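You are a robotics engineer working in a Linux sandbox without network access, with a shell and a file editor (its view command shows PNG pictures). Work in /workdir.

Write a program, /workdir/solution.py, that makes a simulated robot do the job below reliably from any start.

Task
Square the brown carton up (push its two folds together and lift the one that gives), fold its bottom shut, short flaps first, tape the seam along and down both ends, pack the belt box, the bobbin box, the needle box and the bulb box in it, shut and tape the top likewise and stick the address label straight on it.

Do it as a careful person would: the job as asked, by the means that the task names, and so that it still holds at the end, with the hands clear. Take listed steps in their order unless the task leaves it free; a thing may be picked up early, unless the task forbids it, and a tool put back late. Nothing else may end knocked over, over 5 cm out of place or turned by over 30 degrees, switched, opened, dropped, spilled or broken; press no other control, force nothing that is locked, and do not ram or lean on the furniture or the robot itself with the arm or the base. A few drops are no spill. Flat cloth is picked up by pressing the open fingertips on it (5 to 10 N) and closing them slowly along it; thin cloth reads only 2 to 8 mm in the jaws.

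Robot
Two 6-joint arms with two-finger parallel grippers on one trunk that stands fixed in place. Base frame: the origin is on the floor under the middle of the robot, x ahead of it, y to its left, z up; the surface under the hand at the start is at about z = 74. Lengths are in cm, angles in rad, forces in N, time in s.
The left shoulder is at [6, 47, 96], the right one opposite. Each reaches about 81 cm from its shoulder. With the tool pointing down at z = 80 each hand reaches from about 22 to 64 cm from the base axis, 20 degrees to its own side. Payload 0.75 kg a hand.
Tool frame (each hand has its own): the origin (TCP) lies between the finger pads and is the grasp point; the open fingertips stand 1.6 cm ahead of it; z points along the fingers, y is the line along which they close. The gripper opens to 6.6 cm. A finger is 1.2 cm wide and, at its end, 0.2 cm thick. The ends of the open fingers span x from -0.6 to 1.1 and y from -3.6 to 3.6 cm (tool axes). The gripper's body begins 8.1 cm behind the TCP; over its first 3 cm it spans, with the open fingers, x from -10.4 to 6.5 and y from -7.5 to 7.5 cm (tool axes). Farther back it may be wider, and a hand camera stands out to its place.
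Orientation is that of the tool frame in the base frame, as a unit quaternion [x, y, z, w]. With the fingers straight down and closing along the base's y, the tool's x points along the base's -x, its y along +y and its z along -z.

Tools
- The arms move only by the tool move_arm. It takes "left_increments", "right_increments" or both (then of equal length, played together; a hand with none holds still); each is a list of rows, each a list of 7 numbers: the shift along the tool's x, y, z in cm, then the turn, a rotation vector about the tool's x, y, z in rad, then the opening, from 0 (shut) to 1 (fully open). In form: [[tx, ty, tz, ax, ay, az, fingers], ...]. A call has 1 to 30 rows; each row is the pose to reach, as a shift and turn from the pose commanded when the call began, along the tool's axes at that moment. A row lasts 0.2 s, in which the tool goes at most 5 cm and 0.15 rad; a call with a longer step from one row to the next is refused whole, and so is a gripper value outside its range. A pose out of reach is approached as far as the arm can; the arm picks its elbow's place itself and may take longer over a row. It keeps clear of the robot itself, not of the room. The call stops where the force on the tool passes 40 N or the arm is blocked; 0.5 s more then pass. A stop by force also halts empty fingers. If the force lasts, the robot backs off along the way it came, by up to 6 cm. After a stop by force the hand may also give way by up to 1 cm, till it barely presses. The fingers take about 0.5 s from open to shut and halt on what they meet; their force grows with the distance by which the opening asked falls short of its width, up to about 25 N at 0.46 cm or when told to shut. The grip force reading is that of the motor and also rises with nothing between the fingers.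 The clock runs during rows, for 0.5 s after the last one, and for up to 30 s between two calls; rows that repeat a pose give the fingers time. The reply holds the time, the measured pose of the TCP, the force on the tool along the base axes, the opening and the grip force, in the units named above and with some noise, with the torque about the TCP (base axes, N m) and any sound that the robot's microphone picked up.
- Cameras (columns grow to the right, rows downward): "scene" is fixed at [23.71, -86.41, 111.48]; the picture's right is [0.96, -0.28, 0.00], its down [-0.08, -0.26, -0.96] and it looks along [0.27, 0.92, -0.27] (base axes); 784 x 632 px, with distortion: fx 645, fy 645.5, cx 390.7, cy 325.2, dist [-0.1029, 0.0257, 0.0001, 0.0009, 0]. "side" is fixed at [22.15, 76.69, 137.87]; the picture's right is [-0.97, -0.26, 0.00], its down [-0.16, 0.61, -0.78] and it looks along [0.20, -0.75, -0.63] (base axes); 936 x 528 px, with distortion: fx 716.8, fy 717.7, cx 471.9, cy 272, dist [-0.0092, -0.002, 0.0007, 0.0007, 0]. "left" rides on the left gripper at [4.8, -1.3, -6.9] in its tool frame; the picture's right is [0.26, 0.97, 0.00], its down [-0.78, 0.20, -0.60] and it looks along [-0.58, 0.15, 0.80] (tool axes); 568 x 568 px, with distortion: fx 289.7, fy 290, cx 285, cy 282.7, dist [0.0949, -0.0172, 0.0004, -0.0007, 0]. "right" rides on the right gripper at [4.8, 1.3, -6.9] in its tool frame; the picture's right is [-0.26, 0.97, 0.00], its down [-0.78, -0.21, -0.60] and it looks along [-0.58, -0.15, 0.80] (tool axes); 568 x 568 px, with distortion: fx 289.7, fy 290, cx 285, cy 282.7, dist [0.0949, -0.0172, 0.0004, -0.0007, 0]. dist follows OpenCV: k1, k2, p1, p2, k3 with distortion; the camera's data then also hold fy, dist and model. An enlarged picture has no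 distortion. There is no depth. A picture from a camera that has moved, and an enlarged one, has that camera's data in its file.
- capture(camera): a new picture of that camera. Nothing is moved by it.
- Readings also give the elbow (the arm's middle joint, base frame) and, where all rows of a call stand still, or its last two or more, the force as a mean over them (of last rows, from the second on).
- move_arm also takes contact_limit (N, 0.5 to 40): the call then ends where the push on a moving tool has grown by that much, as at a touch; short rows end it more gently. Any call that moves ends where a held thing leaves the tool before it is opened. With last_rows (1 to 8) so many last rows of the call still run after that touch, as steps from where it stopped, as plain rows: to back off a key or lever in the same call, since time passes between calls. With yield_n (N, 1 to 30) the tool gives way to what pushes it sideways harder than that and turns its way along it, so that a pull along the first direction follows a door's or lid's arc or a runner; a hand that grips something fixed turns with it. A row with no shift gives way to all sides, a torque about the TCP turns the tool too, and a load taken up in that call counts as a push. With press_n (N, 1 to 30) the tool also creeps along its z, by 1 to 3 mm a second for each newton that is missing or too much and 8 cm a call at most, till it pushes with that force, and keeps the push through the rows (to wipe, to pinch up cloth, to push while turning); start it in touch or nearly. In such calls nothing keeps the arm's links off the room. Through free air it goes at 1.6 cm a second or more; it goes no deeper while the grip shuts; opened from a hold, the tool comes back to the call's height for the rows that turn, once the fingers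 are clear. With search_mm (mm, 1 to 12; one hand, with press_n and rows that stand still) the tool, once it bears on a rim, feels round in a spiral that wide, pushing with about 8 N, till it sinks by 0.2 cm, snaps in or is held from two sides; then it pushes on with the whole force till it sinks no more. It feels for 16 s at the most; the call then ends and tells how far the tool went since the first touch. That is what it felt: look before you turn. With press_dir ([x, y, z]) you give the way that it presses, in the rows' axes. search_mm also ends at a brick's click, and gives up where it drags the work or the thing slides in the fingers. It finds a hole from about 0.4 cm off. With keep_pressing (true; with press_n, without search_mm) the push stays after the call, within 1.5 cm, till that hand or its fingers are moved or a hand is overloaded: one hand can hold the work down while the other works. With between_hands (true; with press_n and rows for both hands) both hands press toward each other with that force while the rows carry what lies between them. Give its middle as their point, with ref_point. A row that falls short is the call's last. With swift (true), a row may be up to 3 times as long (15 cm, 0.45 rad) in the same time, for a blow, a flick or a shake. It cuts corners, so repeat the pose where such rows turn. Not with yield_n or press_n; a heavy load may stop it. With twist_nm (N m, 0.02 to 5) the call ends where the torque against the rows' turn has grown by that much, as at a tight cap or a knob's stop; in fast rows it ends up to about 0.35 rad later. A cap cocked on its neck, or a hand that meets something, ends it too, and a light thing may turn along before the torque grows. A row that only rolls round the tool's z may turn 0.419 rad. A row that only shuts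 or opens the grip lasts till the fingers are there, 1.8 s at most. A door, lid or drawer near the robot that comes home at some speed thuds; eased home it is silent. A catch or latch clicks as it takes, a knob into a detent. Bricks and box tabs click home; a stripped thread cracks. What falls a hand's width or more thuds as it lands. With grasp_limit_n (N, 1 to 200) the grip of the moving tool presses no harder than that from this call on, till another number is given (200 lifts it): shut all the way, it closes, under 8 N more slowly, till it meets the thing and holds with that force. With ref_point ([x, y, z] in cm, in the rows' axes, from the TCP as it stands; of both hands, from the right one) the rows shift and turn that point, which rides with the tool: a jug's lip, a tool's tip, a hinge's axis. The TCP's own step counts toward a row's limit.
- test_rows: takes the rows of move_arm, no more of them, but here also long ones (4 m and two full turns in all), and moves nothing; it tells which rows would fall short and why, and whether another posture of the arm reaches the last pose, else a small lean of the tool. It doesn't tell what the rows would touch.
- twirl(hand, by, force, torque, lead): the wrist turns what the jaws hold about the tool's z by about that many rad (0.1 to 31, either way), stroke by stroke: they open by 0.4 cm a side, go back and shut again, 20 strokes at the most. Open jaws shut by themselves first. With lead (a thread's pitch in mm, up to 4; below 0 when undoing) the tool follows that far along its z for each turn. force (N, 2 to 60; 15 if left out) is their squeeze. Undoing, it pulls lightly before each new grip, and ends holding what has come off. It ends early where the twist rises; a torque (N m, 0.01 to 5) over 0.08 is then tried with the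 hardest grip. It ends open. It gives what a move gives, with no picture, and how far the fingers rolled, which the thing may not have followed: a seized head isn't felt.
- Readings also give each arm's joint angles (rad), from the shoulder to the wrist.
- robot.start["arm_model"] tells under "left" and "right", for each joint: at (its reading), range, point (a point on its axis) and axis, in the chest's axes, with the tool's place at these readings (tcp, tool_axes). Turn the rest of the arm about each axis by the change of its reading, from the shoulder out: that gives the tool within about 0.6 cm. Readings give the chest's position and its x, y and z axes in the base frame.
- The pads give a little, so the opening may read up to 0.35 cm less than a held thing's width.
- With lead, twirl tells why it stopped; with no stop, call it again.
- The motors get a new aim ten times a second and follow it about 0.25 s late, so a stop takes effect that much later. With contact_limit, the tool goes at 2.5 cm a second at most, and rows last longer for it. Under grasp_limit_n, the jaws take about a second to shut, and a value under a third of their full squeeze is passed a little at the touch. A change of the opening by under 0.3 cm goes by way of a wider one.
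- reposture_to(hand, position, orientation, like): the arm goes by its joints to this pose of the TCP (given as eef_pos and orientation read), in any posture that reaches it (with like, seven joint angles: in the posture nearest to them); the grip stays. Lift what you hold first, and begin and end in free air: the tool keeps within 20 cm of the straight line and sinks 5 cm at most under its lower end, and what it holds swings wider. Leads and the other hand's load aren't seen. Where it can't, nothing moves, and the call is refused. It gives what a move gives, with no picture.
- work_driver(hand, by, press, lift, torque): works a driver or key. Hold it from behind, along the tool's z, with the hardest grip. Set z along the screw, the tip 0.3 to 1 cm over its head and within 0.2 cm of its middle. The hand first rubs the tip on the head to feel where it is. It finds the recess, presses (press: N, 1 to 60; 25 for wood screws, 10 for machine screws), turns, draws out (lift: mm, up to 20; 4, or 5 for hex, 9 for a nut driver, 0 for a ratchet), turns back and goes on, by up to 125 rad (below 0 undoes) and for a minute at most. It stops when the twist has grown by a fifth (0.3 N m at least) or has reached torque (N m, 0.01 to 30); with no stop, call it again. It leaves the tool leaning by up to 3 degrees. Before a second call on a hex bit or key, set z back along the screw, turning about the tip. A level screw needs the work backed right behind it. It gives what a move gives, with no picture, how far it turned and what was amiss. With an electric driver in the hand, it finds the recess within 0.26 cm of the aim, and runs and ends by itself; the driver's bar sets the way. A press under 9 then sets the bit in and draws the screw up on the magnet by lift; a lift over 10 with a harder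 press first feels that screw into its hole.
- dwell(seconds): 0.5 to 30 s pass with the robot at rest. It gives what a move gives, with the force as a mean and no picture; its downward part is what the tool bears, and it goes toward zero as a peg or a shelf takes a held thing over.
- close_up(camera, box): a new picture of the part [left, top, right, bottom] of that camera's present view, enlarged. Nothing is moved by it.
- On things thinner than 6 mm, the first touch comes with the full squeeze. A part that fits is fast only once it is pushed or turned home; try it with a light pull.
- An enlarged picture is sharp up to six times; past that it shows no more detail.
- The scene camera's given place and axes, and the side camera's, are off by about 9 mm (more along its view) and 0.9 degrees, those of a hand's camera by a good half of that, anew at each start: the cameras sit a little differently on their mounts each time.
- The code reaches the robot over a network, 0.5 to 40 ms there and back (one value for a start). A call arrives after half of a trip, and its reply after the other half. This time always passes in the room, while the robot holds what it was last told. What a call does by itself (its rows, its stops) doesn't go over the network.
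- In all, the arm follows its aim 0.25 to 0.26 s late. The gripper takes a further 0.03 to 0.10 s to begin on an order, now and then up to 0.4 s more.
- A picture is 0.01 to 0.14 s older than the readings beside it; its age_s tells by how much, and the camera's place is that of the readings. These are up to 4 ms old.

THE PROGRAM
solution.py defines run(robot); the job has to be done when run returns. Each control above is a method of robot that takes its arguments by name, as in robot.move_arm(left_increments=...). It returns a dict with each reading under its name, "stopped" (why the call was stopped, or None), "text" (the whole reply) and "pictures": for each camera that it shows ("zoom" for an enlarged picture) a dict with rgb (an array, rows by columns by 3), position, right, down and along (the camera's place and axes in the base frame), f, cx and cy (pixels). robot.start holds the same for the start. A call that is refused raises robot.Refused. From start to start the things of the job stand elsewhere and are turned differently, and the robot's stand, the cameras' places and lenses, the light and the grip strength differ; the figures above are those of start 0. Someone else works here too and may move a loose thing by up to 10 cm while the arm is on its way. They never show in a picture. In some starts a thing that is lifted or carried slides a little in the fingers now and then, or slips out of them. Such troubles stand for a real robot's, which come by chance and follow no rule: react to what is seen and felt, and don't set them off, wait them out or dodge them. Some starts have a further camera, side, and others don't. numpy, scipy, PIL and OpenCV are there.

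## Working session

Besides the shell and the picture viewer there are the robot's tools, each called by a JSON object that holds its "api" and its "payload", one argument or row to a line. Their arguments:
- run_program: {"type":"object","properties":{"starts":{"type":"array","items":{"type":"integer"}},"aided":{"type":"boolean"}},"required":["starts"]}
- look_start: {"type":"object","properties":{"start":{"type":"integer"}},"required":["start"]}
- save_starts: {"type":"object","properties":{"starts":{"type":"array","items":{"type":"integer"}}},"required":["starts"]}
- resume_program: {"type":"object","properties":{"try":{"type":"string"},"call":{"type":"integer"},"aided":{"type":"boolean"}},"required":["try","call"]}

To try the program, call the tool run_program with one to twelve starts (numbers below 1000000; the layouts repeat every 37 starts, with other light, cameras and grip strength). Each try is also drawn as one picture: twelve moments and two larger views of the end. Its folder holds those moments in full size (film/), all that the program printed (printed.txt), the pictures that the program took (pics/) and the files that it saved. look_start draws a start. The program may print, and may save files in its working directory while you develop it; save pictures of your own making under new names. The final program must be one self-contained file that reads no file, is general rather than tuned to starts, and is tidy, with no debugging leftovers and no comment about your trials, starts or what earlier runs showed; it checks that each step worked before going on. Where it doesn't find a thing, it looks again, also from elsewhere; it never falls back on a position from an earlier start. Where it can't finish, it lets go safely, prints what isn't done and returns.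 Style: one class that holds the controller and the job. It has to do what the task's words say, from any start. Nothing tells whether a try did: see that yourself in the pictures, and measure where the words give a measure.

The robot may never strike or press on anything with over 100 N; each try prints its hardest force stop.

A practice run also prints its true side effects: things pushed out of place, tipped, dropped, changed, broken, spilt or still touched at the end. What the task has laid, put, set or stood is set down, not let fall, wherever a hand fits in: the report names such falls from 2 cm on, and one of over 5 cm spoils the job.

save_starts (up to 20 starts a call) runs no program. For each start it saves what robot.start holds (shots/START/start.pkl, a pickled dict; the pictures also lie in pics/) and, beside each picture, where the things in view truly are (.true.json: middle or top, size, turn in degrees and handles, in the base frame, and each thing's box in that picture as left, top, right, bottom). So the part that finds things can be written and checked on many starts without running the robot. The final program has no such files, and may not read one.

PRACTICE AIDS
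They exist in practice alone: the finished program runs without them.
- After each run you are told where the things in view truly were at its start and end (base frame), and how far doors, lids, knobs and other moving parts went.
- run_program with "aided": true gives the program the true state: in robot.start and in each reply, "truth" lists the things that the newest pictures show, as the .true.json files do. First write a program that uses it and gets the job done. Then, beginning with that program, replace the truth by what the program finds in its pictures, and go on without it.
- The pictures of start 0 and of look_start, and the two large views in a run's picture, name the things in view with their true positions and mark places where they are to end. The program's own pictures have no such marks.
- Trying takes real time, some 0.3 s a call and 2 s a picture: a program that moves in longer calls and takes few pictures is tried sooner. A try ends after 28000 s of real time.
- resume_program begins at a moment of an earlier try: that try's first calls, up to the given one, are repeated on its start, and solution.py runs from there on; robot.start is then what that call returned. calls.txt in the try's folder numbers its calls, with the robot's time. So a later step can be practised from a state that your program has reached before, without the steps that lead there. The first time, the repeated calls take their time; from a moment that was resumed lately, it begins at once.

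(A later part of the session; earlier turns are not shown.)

View /workdir/tmp/m.png

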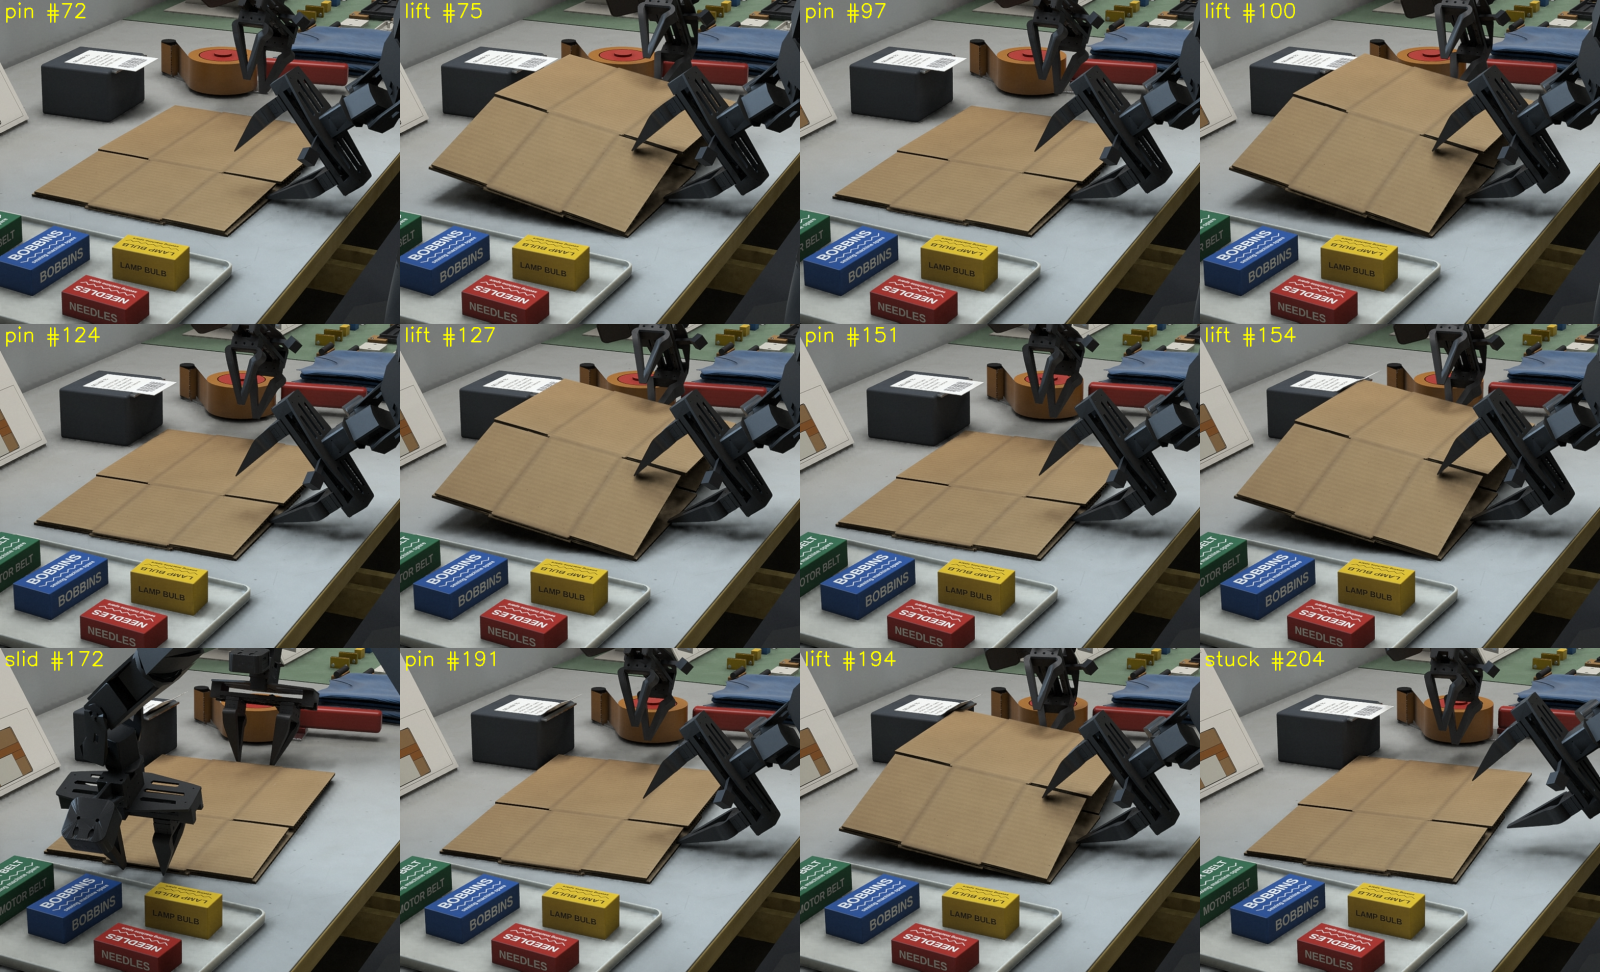

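```bash
cd /workdir; wc -l lib/*.py; cat solution.py
```

```text
   43 lib/base.py
  407 lib/core.py
   90 lib/ctl.py
  105 lib/dev.py
  103 lib/dj.py
   18 lib/dj_v1.py
  243 lib/job.py
   30 lib/job0.py
  175 lib/job_v1.py
  380 lib/see.py
   26 lib/vis.py
 1620 total
import sys; sys.path.insert(0,'/workdir/lib')
from dj import *
def run(robot):
    c=DJ(robot);c.shoot=('slid','pin','lift','45','80','rest','130','square');c.drive('overbend')
```

```bash
cd /workdir; cat lib/core.py
```

```text
import numpy as np
import cv2
from scipy.optimize import least_squares
from scipy.spatial.transform import Rotation

LEFT, RIGHT = HANDS = ("left", "right")
X, Y, Z = np.eye(3)
TABLE = 74.0
JOINTS = [0, 1, 3, 4, 5, 6]
UPPER_ARM, FOREARM, HAND_LENGTH, ELBOW_OFFSET = 30.594, 30.0, 19.975, 0.1974
TOOL_IN_WRIST = np.array([[0.0, 0, 1], [0, 1, 0], [-1, 0, 0]])
JOINT_FRICTION = np.array([4.0, 9.5, 8.5, 3.0, 3.0, 6.0]) / 1000
JOINT_SAG = np.array([0.0, 3.5, 2.8, 7.0, 0.7, -2.5]) / 1000
JOINT_STIFFNESS = np.array([70.0, 190, 160, 40, 55, 20])
TIP = 1.6
FULL_GAP = 6.6
FINGER_POINTS = 24
rad = np.radians


class Stuck(Exception):
    pass


def unit(v):
    v = np.asarray(v, float)
    return v / np.linalg.norm(v)


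def rot(v):
    return Rotation.from_rotvec(v).as_matrix()


def rotvec(R):
    return Rotation.from_matrix(R).as_rotvec()


def pose(p, R=None):
    T = np.eye(4)
    T[:3, 3] = p
    if R is not None:
        T[:3, :3] = R
    return T


def inv(T):
    return pose(-T[:3, :3].T @ T[:3, 3], T[:3, :3].T)


def apply(T, points):
    return np.asarray(points, float) @ T[:3, :3].T + T[:3, 3]


def shift(T, d):
    return pose(T[:3, 3] + d, T[:3, :3])


def turn_about(T, point, v):
    R = rot(v)
    return pose(point - R @ point, R) @ T


def axes(z, y):
    z = unit(z)
    y = unit(y - z * (z @ y))
    return np.c_[np.cross(y, z), y, z]


def blend(A, B, s):
    return pose(A[:3, 3] + (B[:3, 3] - A[:3, 3]) * s, A[:3, :3] @ rot(rotvec(A[:3, :3].T @ B[:3, :3]) * s))


def span(A, B, distance, angle):
    """How far two poses are apart, in units of a distance or an angle, whichever is more."""
    return max(np.linalg.norm(B[:3, 3] - A[:3, 3]) / distance, np.linalg.norm(rotvec(A[:3, :3].T @ B[:3, :3])) / angle)


def camera_pose(picture):
    return pose(picture["position"], Rotation.from_matrix(np.c_[picture["right"], picture["down"], picture["along"]]).as_matrix())


def tip(p, R, side=0.0):
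    """The tool pose that has the fingertips' middle, or a point `side` cm off it along y, at p."""
    return pose(np.asarray(p, float) - TIP * R[:, 2] - side * R[:, 1], R)


def spin(axis, angles):
    """Rotation matrices about a coordinate axis, one for each angle."""
    R = np.zeros(np.shape(angles) + (3, 3))
    i, j = (axis + 1) % 3, (axis + 2) % 3
    R[..., axis, axis] = 1
    R[..., i, i] = R[..., j, j] = np.cos(angles)
    R[..., j, i] = np.sin(angles)
    R[..., i, j] = -R[..., j, i]
    return R


def block(centre, size, R=None):
    return pose(centre, R), np.asarray(size, float) / 2


def grid(xs, ys, zs, radius=0.0):
    return [(x, y, z, radius) for x in xs for y in ys for z in zs]


def hand_spheres(opening):
    """Points with radii that outline the gripper, in the tool frame."""
    gap = opening * FULL_GAP / 2
    spheres = []
    for back in (0.0, 1.5, 3.0, 5.0, 6.7):
        wide, inner, outer = 0.6 + 0.32 * back, gap + 0.1 * back, gap + 0.2 + 0.38 * back
        spheres += grid((-wide, wide), (-outer, -inner, inner, outer), (TIP - back,))
    spheres += grid((-2.5, 1.5), np.linspace(-7.5, 7.5, 7), (-7.1, -9.9))
    spheres += grid((4.0, 6.2), (-2.4, 0.0, 2.4), (-6.7, -8.9))
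    spheres += grid((-11.0, -8.5, -6.0), (-2.7, 0.0, 2.7), (-9.1, -13.7))
    spheres += grid((0.0,), (0.0,), (-12.0, -15.0, -18.0, -20.0), 3.4)
    return np.array(spheres)


def block_distances(points, solids):
    """How far points are from each of some blocks, along the first axis of the result."""
    T, half = (np.array(part) for part in zip(*solids))
    d = np.abs((points.reshape(-1, 3) - T[:, None, :3, 3]) @ T[:, :3, :3]) - half[:, None]
    return (np.sqrt((np.maximum(d, 0) ** 2).sum(2)) + np.minimum(d.max(2), 0)).reshape(len(T), *points.shape[:-1])


class Arms:
    def __init__(self, robot):
        self.robot = robot
        self.last = robot.start
        chest = np.array(robot.start["chest position"])
        model = robot.start["arm_model"]
        self.shoulder = {h: chest + model[h]["point"][1] for h in HANDS}
        self.sense = {h: np.sign(model[h]["axis"][0][2]) for h in HANDS}
        self.limits = np.array(model[LEFT]["range"])[JOINTS] + [0.1, -0.1]
        self.limits[4] = 0.2, 2.0
        self.limits[2, 0] = 0.4
        self.offset = {h: np.zeros(6) for h in HANDS}
        self.opening = {h: 1.0 for h in HANDS}
        self.load = {h: np.zeros((0, 4)) for h in HANDS}
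        self.commanded, self.aim, self.drift, self.bias = {}, {}, {}, {}
        for h in HANDS:
            self.resync(h)
        self.mount = {h: inv(self.commanded[h]) @ camera_pose(robot.start["pictures"][h]) for h in HANDS}
        self.solids = {"table": block([70, 0, TABLE - 5], [94, 300, 10]),
                       "platform": block([-10, 0, 73.5], [57, 130, 20])}
        self.rng = np.random.default_rng(0)

    # ---- kinematics

    def chain(self, h, q):
        """Elbow, wrist, tool position and tool axes for joint angles q (any leading shape)."""
        q, s = np.asarray(q, float), self.sense[h]
        waist = spin(2, s * q[..., 0])
        elbow = self.shoulder[h] + UPPER_ARM * (waist @ spin(1, q[..., 1] + ELBOW_OFFSET))[..., 2]
        fore = waist @ spin(1, q[..., 1] + q[..., 2] - np.pi / 2)
        wrist = elbow + FOREARM * fore[..., 0]
        R = fore @ spin(0, s * q[..., 3]) @ spin(1, q[..., 4]) @ spin(0, s * q[..., 5]) @ TOOL_IN_WRIST
        return elbow, wrist, wrist + HAND_LENGTH * R[..., 2], R

    def fk(self, h, q):
        return pose(*self.chain(h, q)[2:])

    def ik(self, h, T):
        """The joint angles that put the tool at the poses T, with the wrist bent forward; NaN where it is too far."""
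        s, T = self.sense[h], np.asarray(T)
        x, y, z = np.moveaxis(T[..., :3, 3] - HAND_LENGTH * T[..., :3, 2] - self.shoulder[h], -1, 0)
        d = np.sqrt(x * x + y * y + z * z)
        d = np.where((d > 12) & (d < UPPER_ARM + FOREARM - 0.2), d, np.nan)
        q0 = s * np.arctan2(y, x)
        upper = np.arctan2(np.hypot(x, y), z) - np.arccos((UPPER_ARM ** 2 + d * d - FOREARM ** 2) / (2 * UPPER_ARM * d))
        bend = np.arccos((d * d - UPPER_ARM ** 2 - FOREARM ** 2) / (2 * UPPER_ARM * FOREARM))
        M = np.swapaxes(spin(2, s * q0) @ spin(1, upper + bend - np.pi / 2), -1, -2) @ T[..., :3, :3] @ TOOL_IN_WRIST.T
        return np.stack([q0, upper - ELBOW_OFFSET, bend + ELBOW_OFFSET, s * np.arctan2(M[..., 1, 0], -M[..., 2, 0]),
                         np.arccos(np.clip(M[..., 0, 0], -1, 1)), s * np.arctan2(M[..., 0, 1], M[..., 0, 2])], -1)

    def leeway(self, Q):
        """How far joint angles stay from their limits and from the stretched arm; negative if they are out of reach."""
        return np.nan_to_num(np.minimum(Q - self.limits[:, 0], self.limits[:, 1] - Q).min(-1), nan=-1.0)

    def postures(self, h, T):
        q = self.ik(h, T)
        return [q] if self.leeway(q) > 0 else []

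    def follow(self, h, poses, q=None, jump=0.7):
        """Joint angles along closely spaced poses, starting from q; None if the arm cannot follow them."""
        Q = self.ik(h, poses)
        if self.leeway(Q).min() > 0 and np.abs(np.diff(Q, axis=0, prepend=[Q[0] if q is None else q])).max() <= jump:
            return Q
        return None

    def loaded(self, h, T, force, point=(0, 0, TIP)):
        """The pose to aim at so that the soft arm, held at T by what it touches, pushes with this force at a tool point."""
        q = self.ik(h, T)
        if self.leeway(q) <= 0:
            raise Stuck(f"a pose is out of the {h} hand's reach")
        p, R = self.chain(h, q + np.r_[np.eye(6) * 1e-4, np.zeros((1, 6))])[2:]
        p = p + R @ np.array(point, float)
        return self.fk(h, q + (p[:6] - p[6]) / 1e-2 @ force / JOINT_STIFFNESS)

    def read_pose(self, h):
        return pose(self.last[h + "_eef_pos"], Rotation.from_quat(self.last[h + "_orientation"]).as_matrix())

    def joints(self, h):
        coarse, fine = np.array(self.last[h + "_joint angles"])[JOINTS], self.ik(h, self.read_pose(h))
        return (fine if np.abs(fine - coarse).max() < 0.03 else coarse) + self.offset[h]

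    def at(self, h):
        return self.fk(h, self.joints(h))

    def goal(self, h):
        return self.fk(h, self.aim[h])

    def tip_at(self, h, side=0.0):
        return apply(self.at(h), [0, side, TIP])

    def gap(self, h):
        return self.last[h + "_finger_gap"]

    def resync(self, h):
        self.commanded[h], self.aim[h] = self.read_pose(h), self.joints(h)
        self.drift[h], self.bias[h] = np.zeros(6), np.zeros(6)

    # ---- clearance

    def body(self, h, Q, opening=None):
        """Centres (poses x points x 3) and radii of the spheres that outline an arm and its load."""
        elbow, wrist, p, R = self.chain(h, np.atleast_2d(Q))
        spheres = np.r_[hand_spheres(self.opening[h] if opening is None else opening), self.load[h]]
        hand = p[:, None] + np.einsum("nij,kj->nki", R, spheres[:, :3])
        along = np.linspace(0, 0.85, 6)[None, :, None]
        arm = elbow[:, None] * (1 - along) + wrist[:, None] * along
        return np.concatenate([hand, arm], 1), np.r_[spheres[:, 3], np.full(6, 3.4)]

    def gaps(self, h, Q, ignore=(), opening=None, touch=(), solids=None):
        """The least distances to the solids and to the other arm, for each row of joint angles; the fingers may `touch` some."""
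        points, radii = self.body(h, Q, opening)
        solids = {name: solid for name, solid in (solids or self.solids).items() if not name.startswith(ignore)}
        distances = block_distances(points, solids.values()) - radii
        gaps = {name: d[:, FINGER_POINTS * name.startswith(touch):].min(1) for name, d in zip(solids, distances)}
        if "arm" not in ignore:
            there, sizes = self.body(HANDS[h == LEFT], self.aim[HANDS[h == LEFT]])
            d2 = (points ** 2).sum(2)[:, :, None] + (there ** 2).sum(2)[:, None] - 2 * points @ there.transpose(0, 2, 1)
            gaps["arm"] = (np.sqrt(np.maximum(d2, 0)) - radii[:, None] - sizes).min((1, 2)) - 1.0
        return gaps

    def clearance(self, h, Q, ignore=(), **options):
        return np.min(list(self.gaps(h, Q, ignore, **options).values()), 0)

    def rate(self, h, way, ignore=("arm",), **options):
        """How roomy a way through some poses is, in cm; nearness to the joints' limits counts like nearness to a solid."""
        Q = self.ik(h, way)
        leeway = self.leeway(Q).min()
        if leeway <= 0 or (len(Q) > 1 and np.abs(np.diff(Q, axis=0)).max() > 1.5):
            return -99.0
        return min(8 * leeway, self.clearance(h, Q, ignore, **options).min())

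    def best(self, options, *ratings, enough=1.5):
        """The option whose worst rating is highest, and that rating; of those with enough, the first."""
        choice, highest = None, -np.inf
        for option in options:
            worst = enough
            for rating in ratings:
                if worst > highest:
                    worst = min(worst, rating(option))
            if worst > highest:
                choice, highest = option, worst
            if highest >= enough:
                break
        return choice, highest

    def plan(self, h, target, margin=2.0, ignore=()):
        """A path by the joints from the present aim to the target angles that keeps clear of everything."""
        start = self.aim[h]
        weights = np.array([55, 55, 40, 18, 22, 12.0])
        ends = self.clearance(h, [start, target], ignore)

        def line(a, b):
            return np.linspace(a, b, int(np.linalg.norm((b - a) * weights) / 1.5) + 2)

        def free(a, b):
            Q = line(a, b)
            need = np.full(len(Q), margin)
            for end, gap in zip((start, target), ends):
                need = np.minimum(need, gap - 0.15 + 0.15 * np.linalg.norm((Q - end) * weights, axis=1))
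            return np.all(self.clearance(h, Q, ignore) >= need)

        def raised(q):
            T, options = self.fk(h, q), [[]]
            for d in (Z * 6, -T[:3, 2] * 6 + Z * 2, Z * 14, -T[:3, 2] * 8 + Z * 12, Z * 24 - X * 4):
                path = self.follow(h, [shift(T, d * s) for s in (0.25, 0.5, 0.75, 1)], q)
                if path is not None and free(q, path[-1]):
                    options.append([path[-1]])
            return options

        def length(nodes):
            return np.linalg.norm(np.diff(nodes, axis=0) * weights, axis=1).sum()

        if free(start, target):
            return [target]
        routes = [([start] + a, b + [target]) for a in raised(start) for b in raised(target)]
        for head, tail in sorted(routes, key=lambda r: length(r[0] + r[1])):
            if free(head[-1], tail[0]):
                return head[1:] + tail
        for attempt in range(400):
            head, tail = routes[self.rng.integers(len(routes))]
            via = (head[-1] + tail[0]) / 2 + self.rng.normal(size=6) * [0.3, 0.3, 0.3, 0.5, 0.5, 0.7] * (0.5 + attempt / 300)
            via = np.clip(via - [0, 0.2, 0, 0, 0, 0], *self.limits.T)
            if self.clearance(h, via, ignore)[0] > margin and free(head[-1], via) and free(via, tail[0]):
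                return head[1:] + [via] + tail
        raise Stuck(f"no free way for the {h} hand")

    # ---- motion

    def call(self, name, **arguments):
        reply = getattr(self.robot, name)(**arguments)
        if "left_eef_pos" in reply:
            self.last = reply
        return reply

    def motor_pose(self, h, q):
        """The pose to command so that the soft, rubbing joints come to the true angles q."""
        self.drift[h] = np.clip(self.drift[h] + (q - self.aim[h]) / 0.002, -1, 1)
        self.aim[h] = q
        return self.fk(h, q - self.offset[h] + JOINT_FRICTION * self.drift[h] - JOINT_SAG + self.bias[h])

    def play(self, paths, hold=0, **options):
        """Runs rows of true joint angles, for one hand or both; tells whether they ran to their end."""
        rows = [{h: self.commanded[h] for h in paths}]
        for i in range(max(len(Q) for Q in paths.values()) + hold):
            before, after = rows[-1], {h: self.motor_pose(h, Q[min(i, len(Q) - 1)]) for h, Q in paths.items()}
            parts = int(max(span(before[h], after[h], 4.9, 0.147) for h in paths)) + 1
            rows += [{h: blend(before[h], after[h], (k + 1) / parts) for h in paths} for k in range(parts)]
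        for chunk in np.array_split(rows[1:], np.ceil((len(rows) - 1) / 30)):
            steps = {h: [inv(self.commanded[h]) @ row[h] for row in chunk] for h in paths}
            reply = self.call("move_arm", **options, **{
                h + "_increments": [[*map(float, S[:3, 3]), *map(float, rotvec(S[:3, :3])), float(self.opening[h])] for S in steps[h]]
                for h in paths})
            self.commanded.update(chunk[-1])
            if reply["stopped"]:
                for h in paths:
                    self.resync(h)
                return False
        return True

    def settle(self, *hands, within=0.15):
        """Takes out what is left of the tracking error of hands that stand in free air."""
        for attempt in range(3):
            astray = [h for h in hands if span(self.at(h), self.goal(h), within, 0.02) > 1]
            if not astray:
                return
            for h in astray:
                error = np.clip(self.aim[h] - self.joints(h), -0.04, 0.04)
                moves = np.abs(error) > 0.0015
                self.bias[h] = self.bias[h] + error * moves * np.where(error * self.drift[h] < 0, 0.5, 1.0)
                self.drift[h] = np.where(moves, np.sign(error), self.drift[h])
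            self.play({h: [self.aim[h]] for h in astray})

    def creep(self, h, *poses):
        """Goes on in short steps, each corrected by the tracking error of the one before."""
        for T in poses:
            self.bias[h] = self.bias[h] + np.clip(self.aim[h] - self.joints(h), -0.02, 0.02)
            self.move(**{h: T}, speed=3)

    def move(self, left=None, right=None, speed=8.0, turn=0.6, hold=0, grip=None, **options):
        """Moves the tools on straight lines through true poses; lists for both hands keep in step."""
        ways = {h: list(way) if isinstance(way, list) else [way] for h, way in zip(HANDS, (left, right)) if way is not None}
        for h, opening in (grip or {}).items():
            self.opening[h] = opening
            ways.setdefault(h, [self.goal(h)])
        legs = max(len(way) for way in ways.values())
        ways = {h: [self.goal(h)] + way + way[-1:] * (legs - len(way)) for h, way in ways.items()}
        rows = np.max([[span(a, b, speed, turn) / 0.2 for a, b in zip(way, way[1:])] for way in ways.values()], 0)
        marks = np.r_[0, np.cumsum(rows + 1e-6)]
        times = np.interp(np.linspace(0, marks[-1], int(np.ceil(marks[-1])) + 1)[1:], marks, np.arange(legs + 1))
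        for refinement in range(4):
            paths = {h: self.follow(h, [blend(way[i], way[i + 1], t - i) for t in times for i in [min(int(t), legs - 1)]], self.aim[h], 2.0)
                     for h, way in ways.items()}
            if any(Q is None for Q in paths.values()):
                raise Stuck("a hand cannot follow its way")
            jumps = np.max([np.abs(np.diff(np.r_[[self.aim[h]], Q], axis=0)).max(1) for h, Q in paths.items()], 0) > 0.3
            if not jumps.any():
                break
            times = np.sort(np.r_[times, ((np.r_[0, times[:-1]] + times) / 2)[jumps]])
        else:
            raise Stuck("a hand's way twists its wrist")
        return self.play(paths, hold, **options)

    def travel(self, h, target, opening=None, margin=2.0, ignore=(), pace=1.0):
        """Goes through free air to a pose or to joint angles."""
        if np.shape(target) == (4, 4):
            options = self.postures(h, target)
            if not options:
                raise Stuck(f"a pose is out of the {h} hand's reach")
            target = min(options, key=lambda q: np.abs(q - self.aim[h]).sum())
        if opening is not None:
            self.opening[h] = opening
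        nodes = [self.aim[h]] + self.plan(h, target, margin, ignore)
        self.bias[h] = self.bias[h] * 0.5
        Q = np.concatenate([np.linspace(a, b, 60) for a, b in zip(nodes, nodes[1:])])
        p, R = self.chain(h, Q)[2:]
        turned = np.linalg.norm(rotvec(R[:-1].transpose(0, 2, 1) @ R[1:]), axis=1)
        cost = np.max([np.linalg.norm(np.diff(p, axis=0), axis=1) / 4.0, turned / 0.135, np.abs(np.diff(Q, axis=0)).max(1) / 0.2], 0)
        marks = np.r_[0, np.cumsum(cost / pace + 1e-9)]
        times = np.linspace(0, marks[-1], int(np.ceil(marks[-1])) + 1)[1:]
        if not self.play({h: np.array([np.interp(times, marks, column) for column in Q.T]).T}):
            raise Stuck(f"the {h} hand met something on its way")
```

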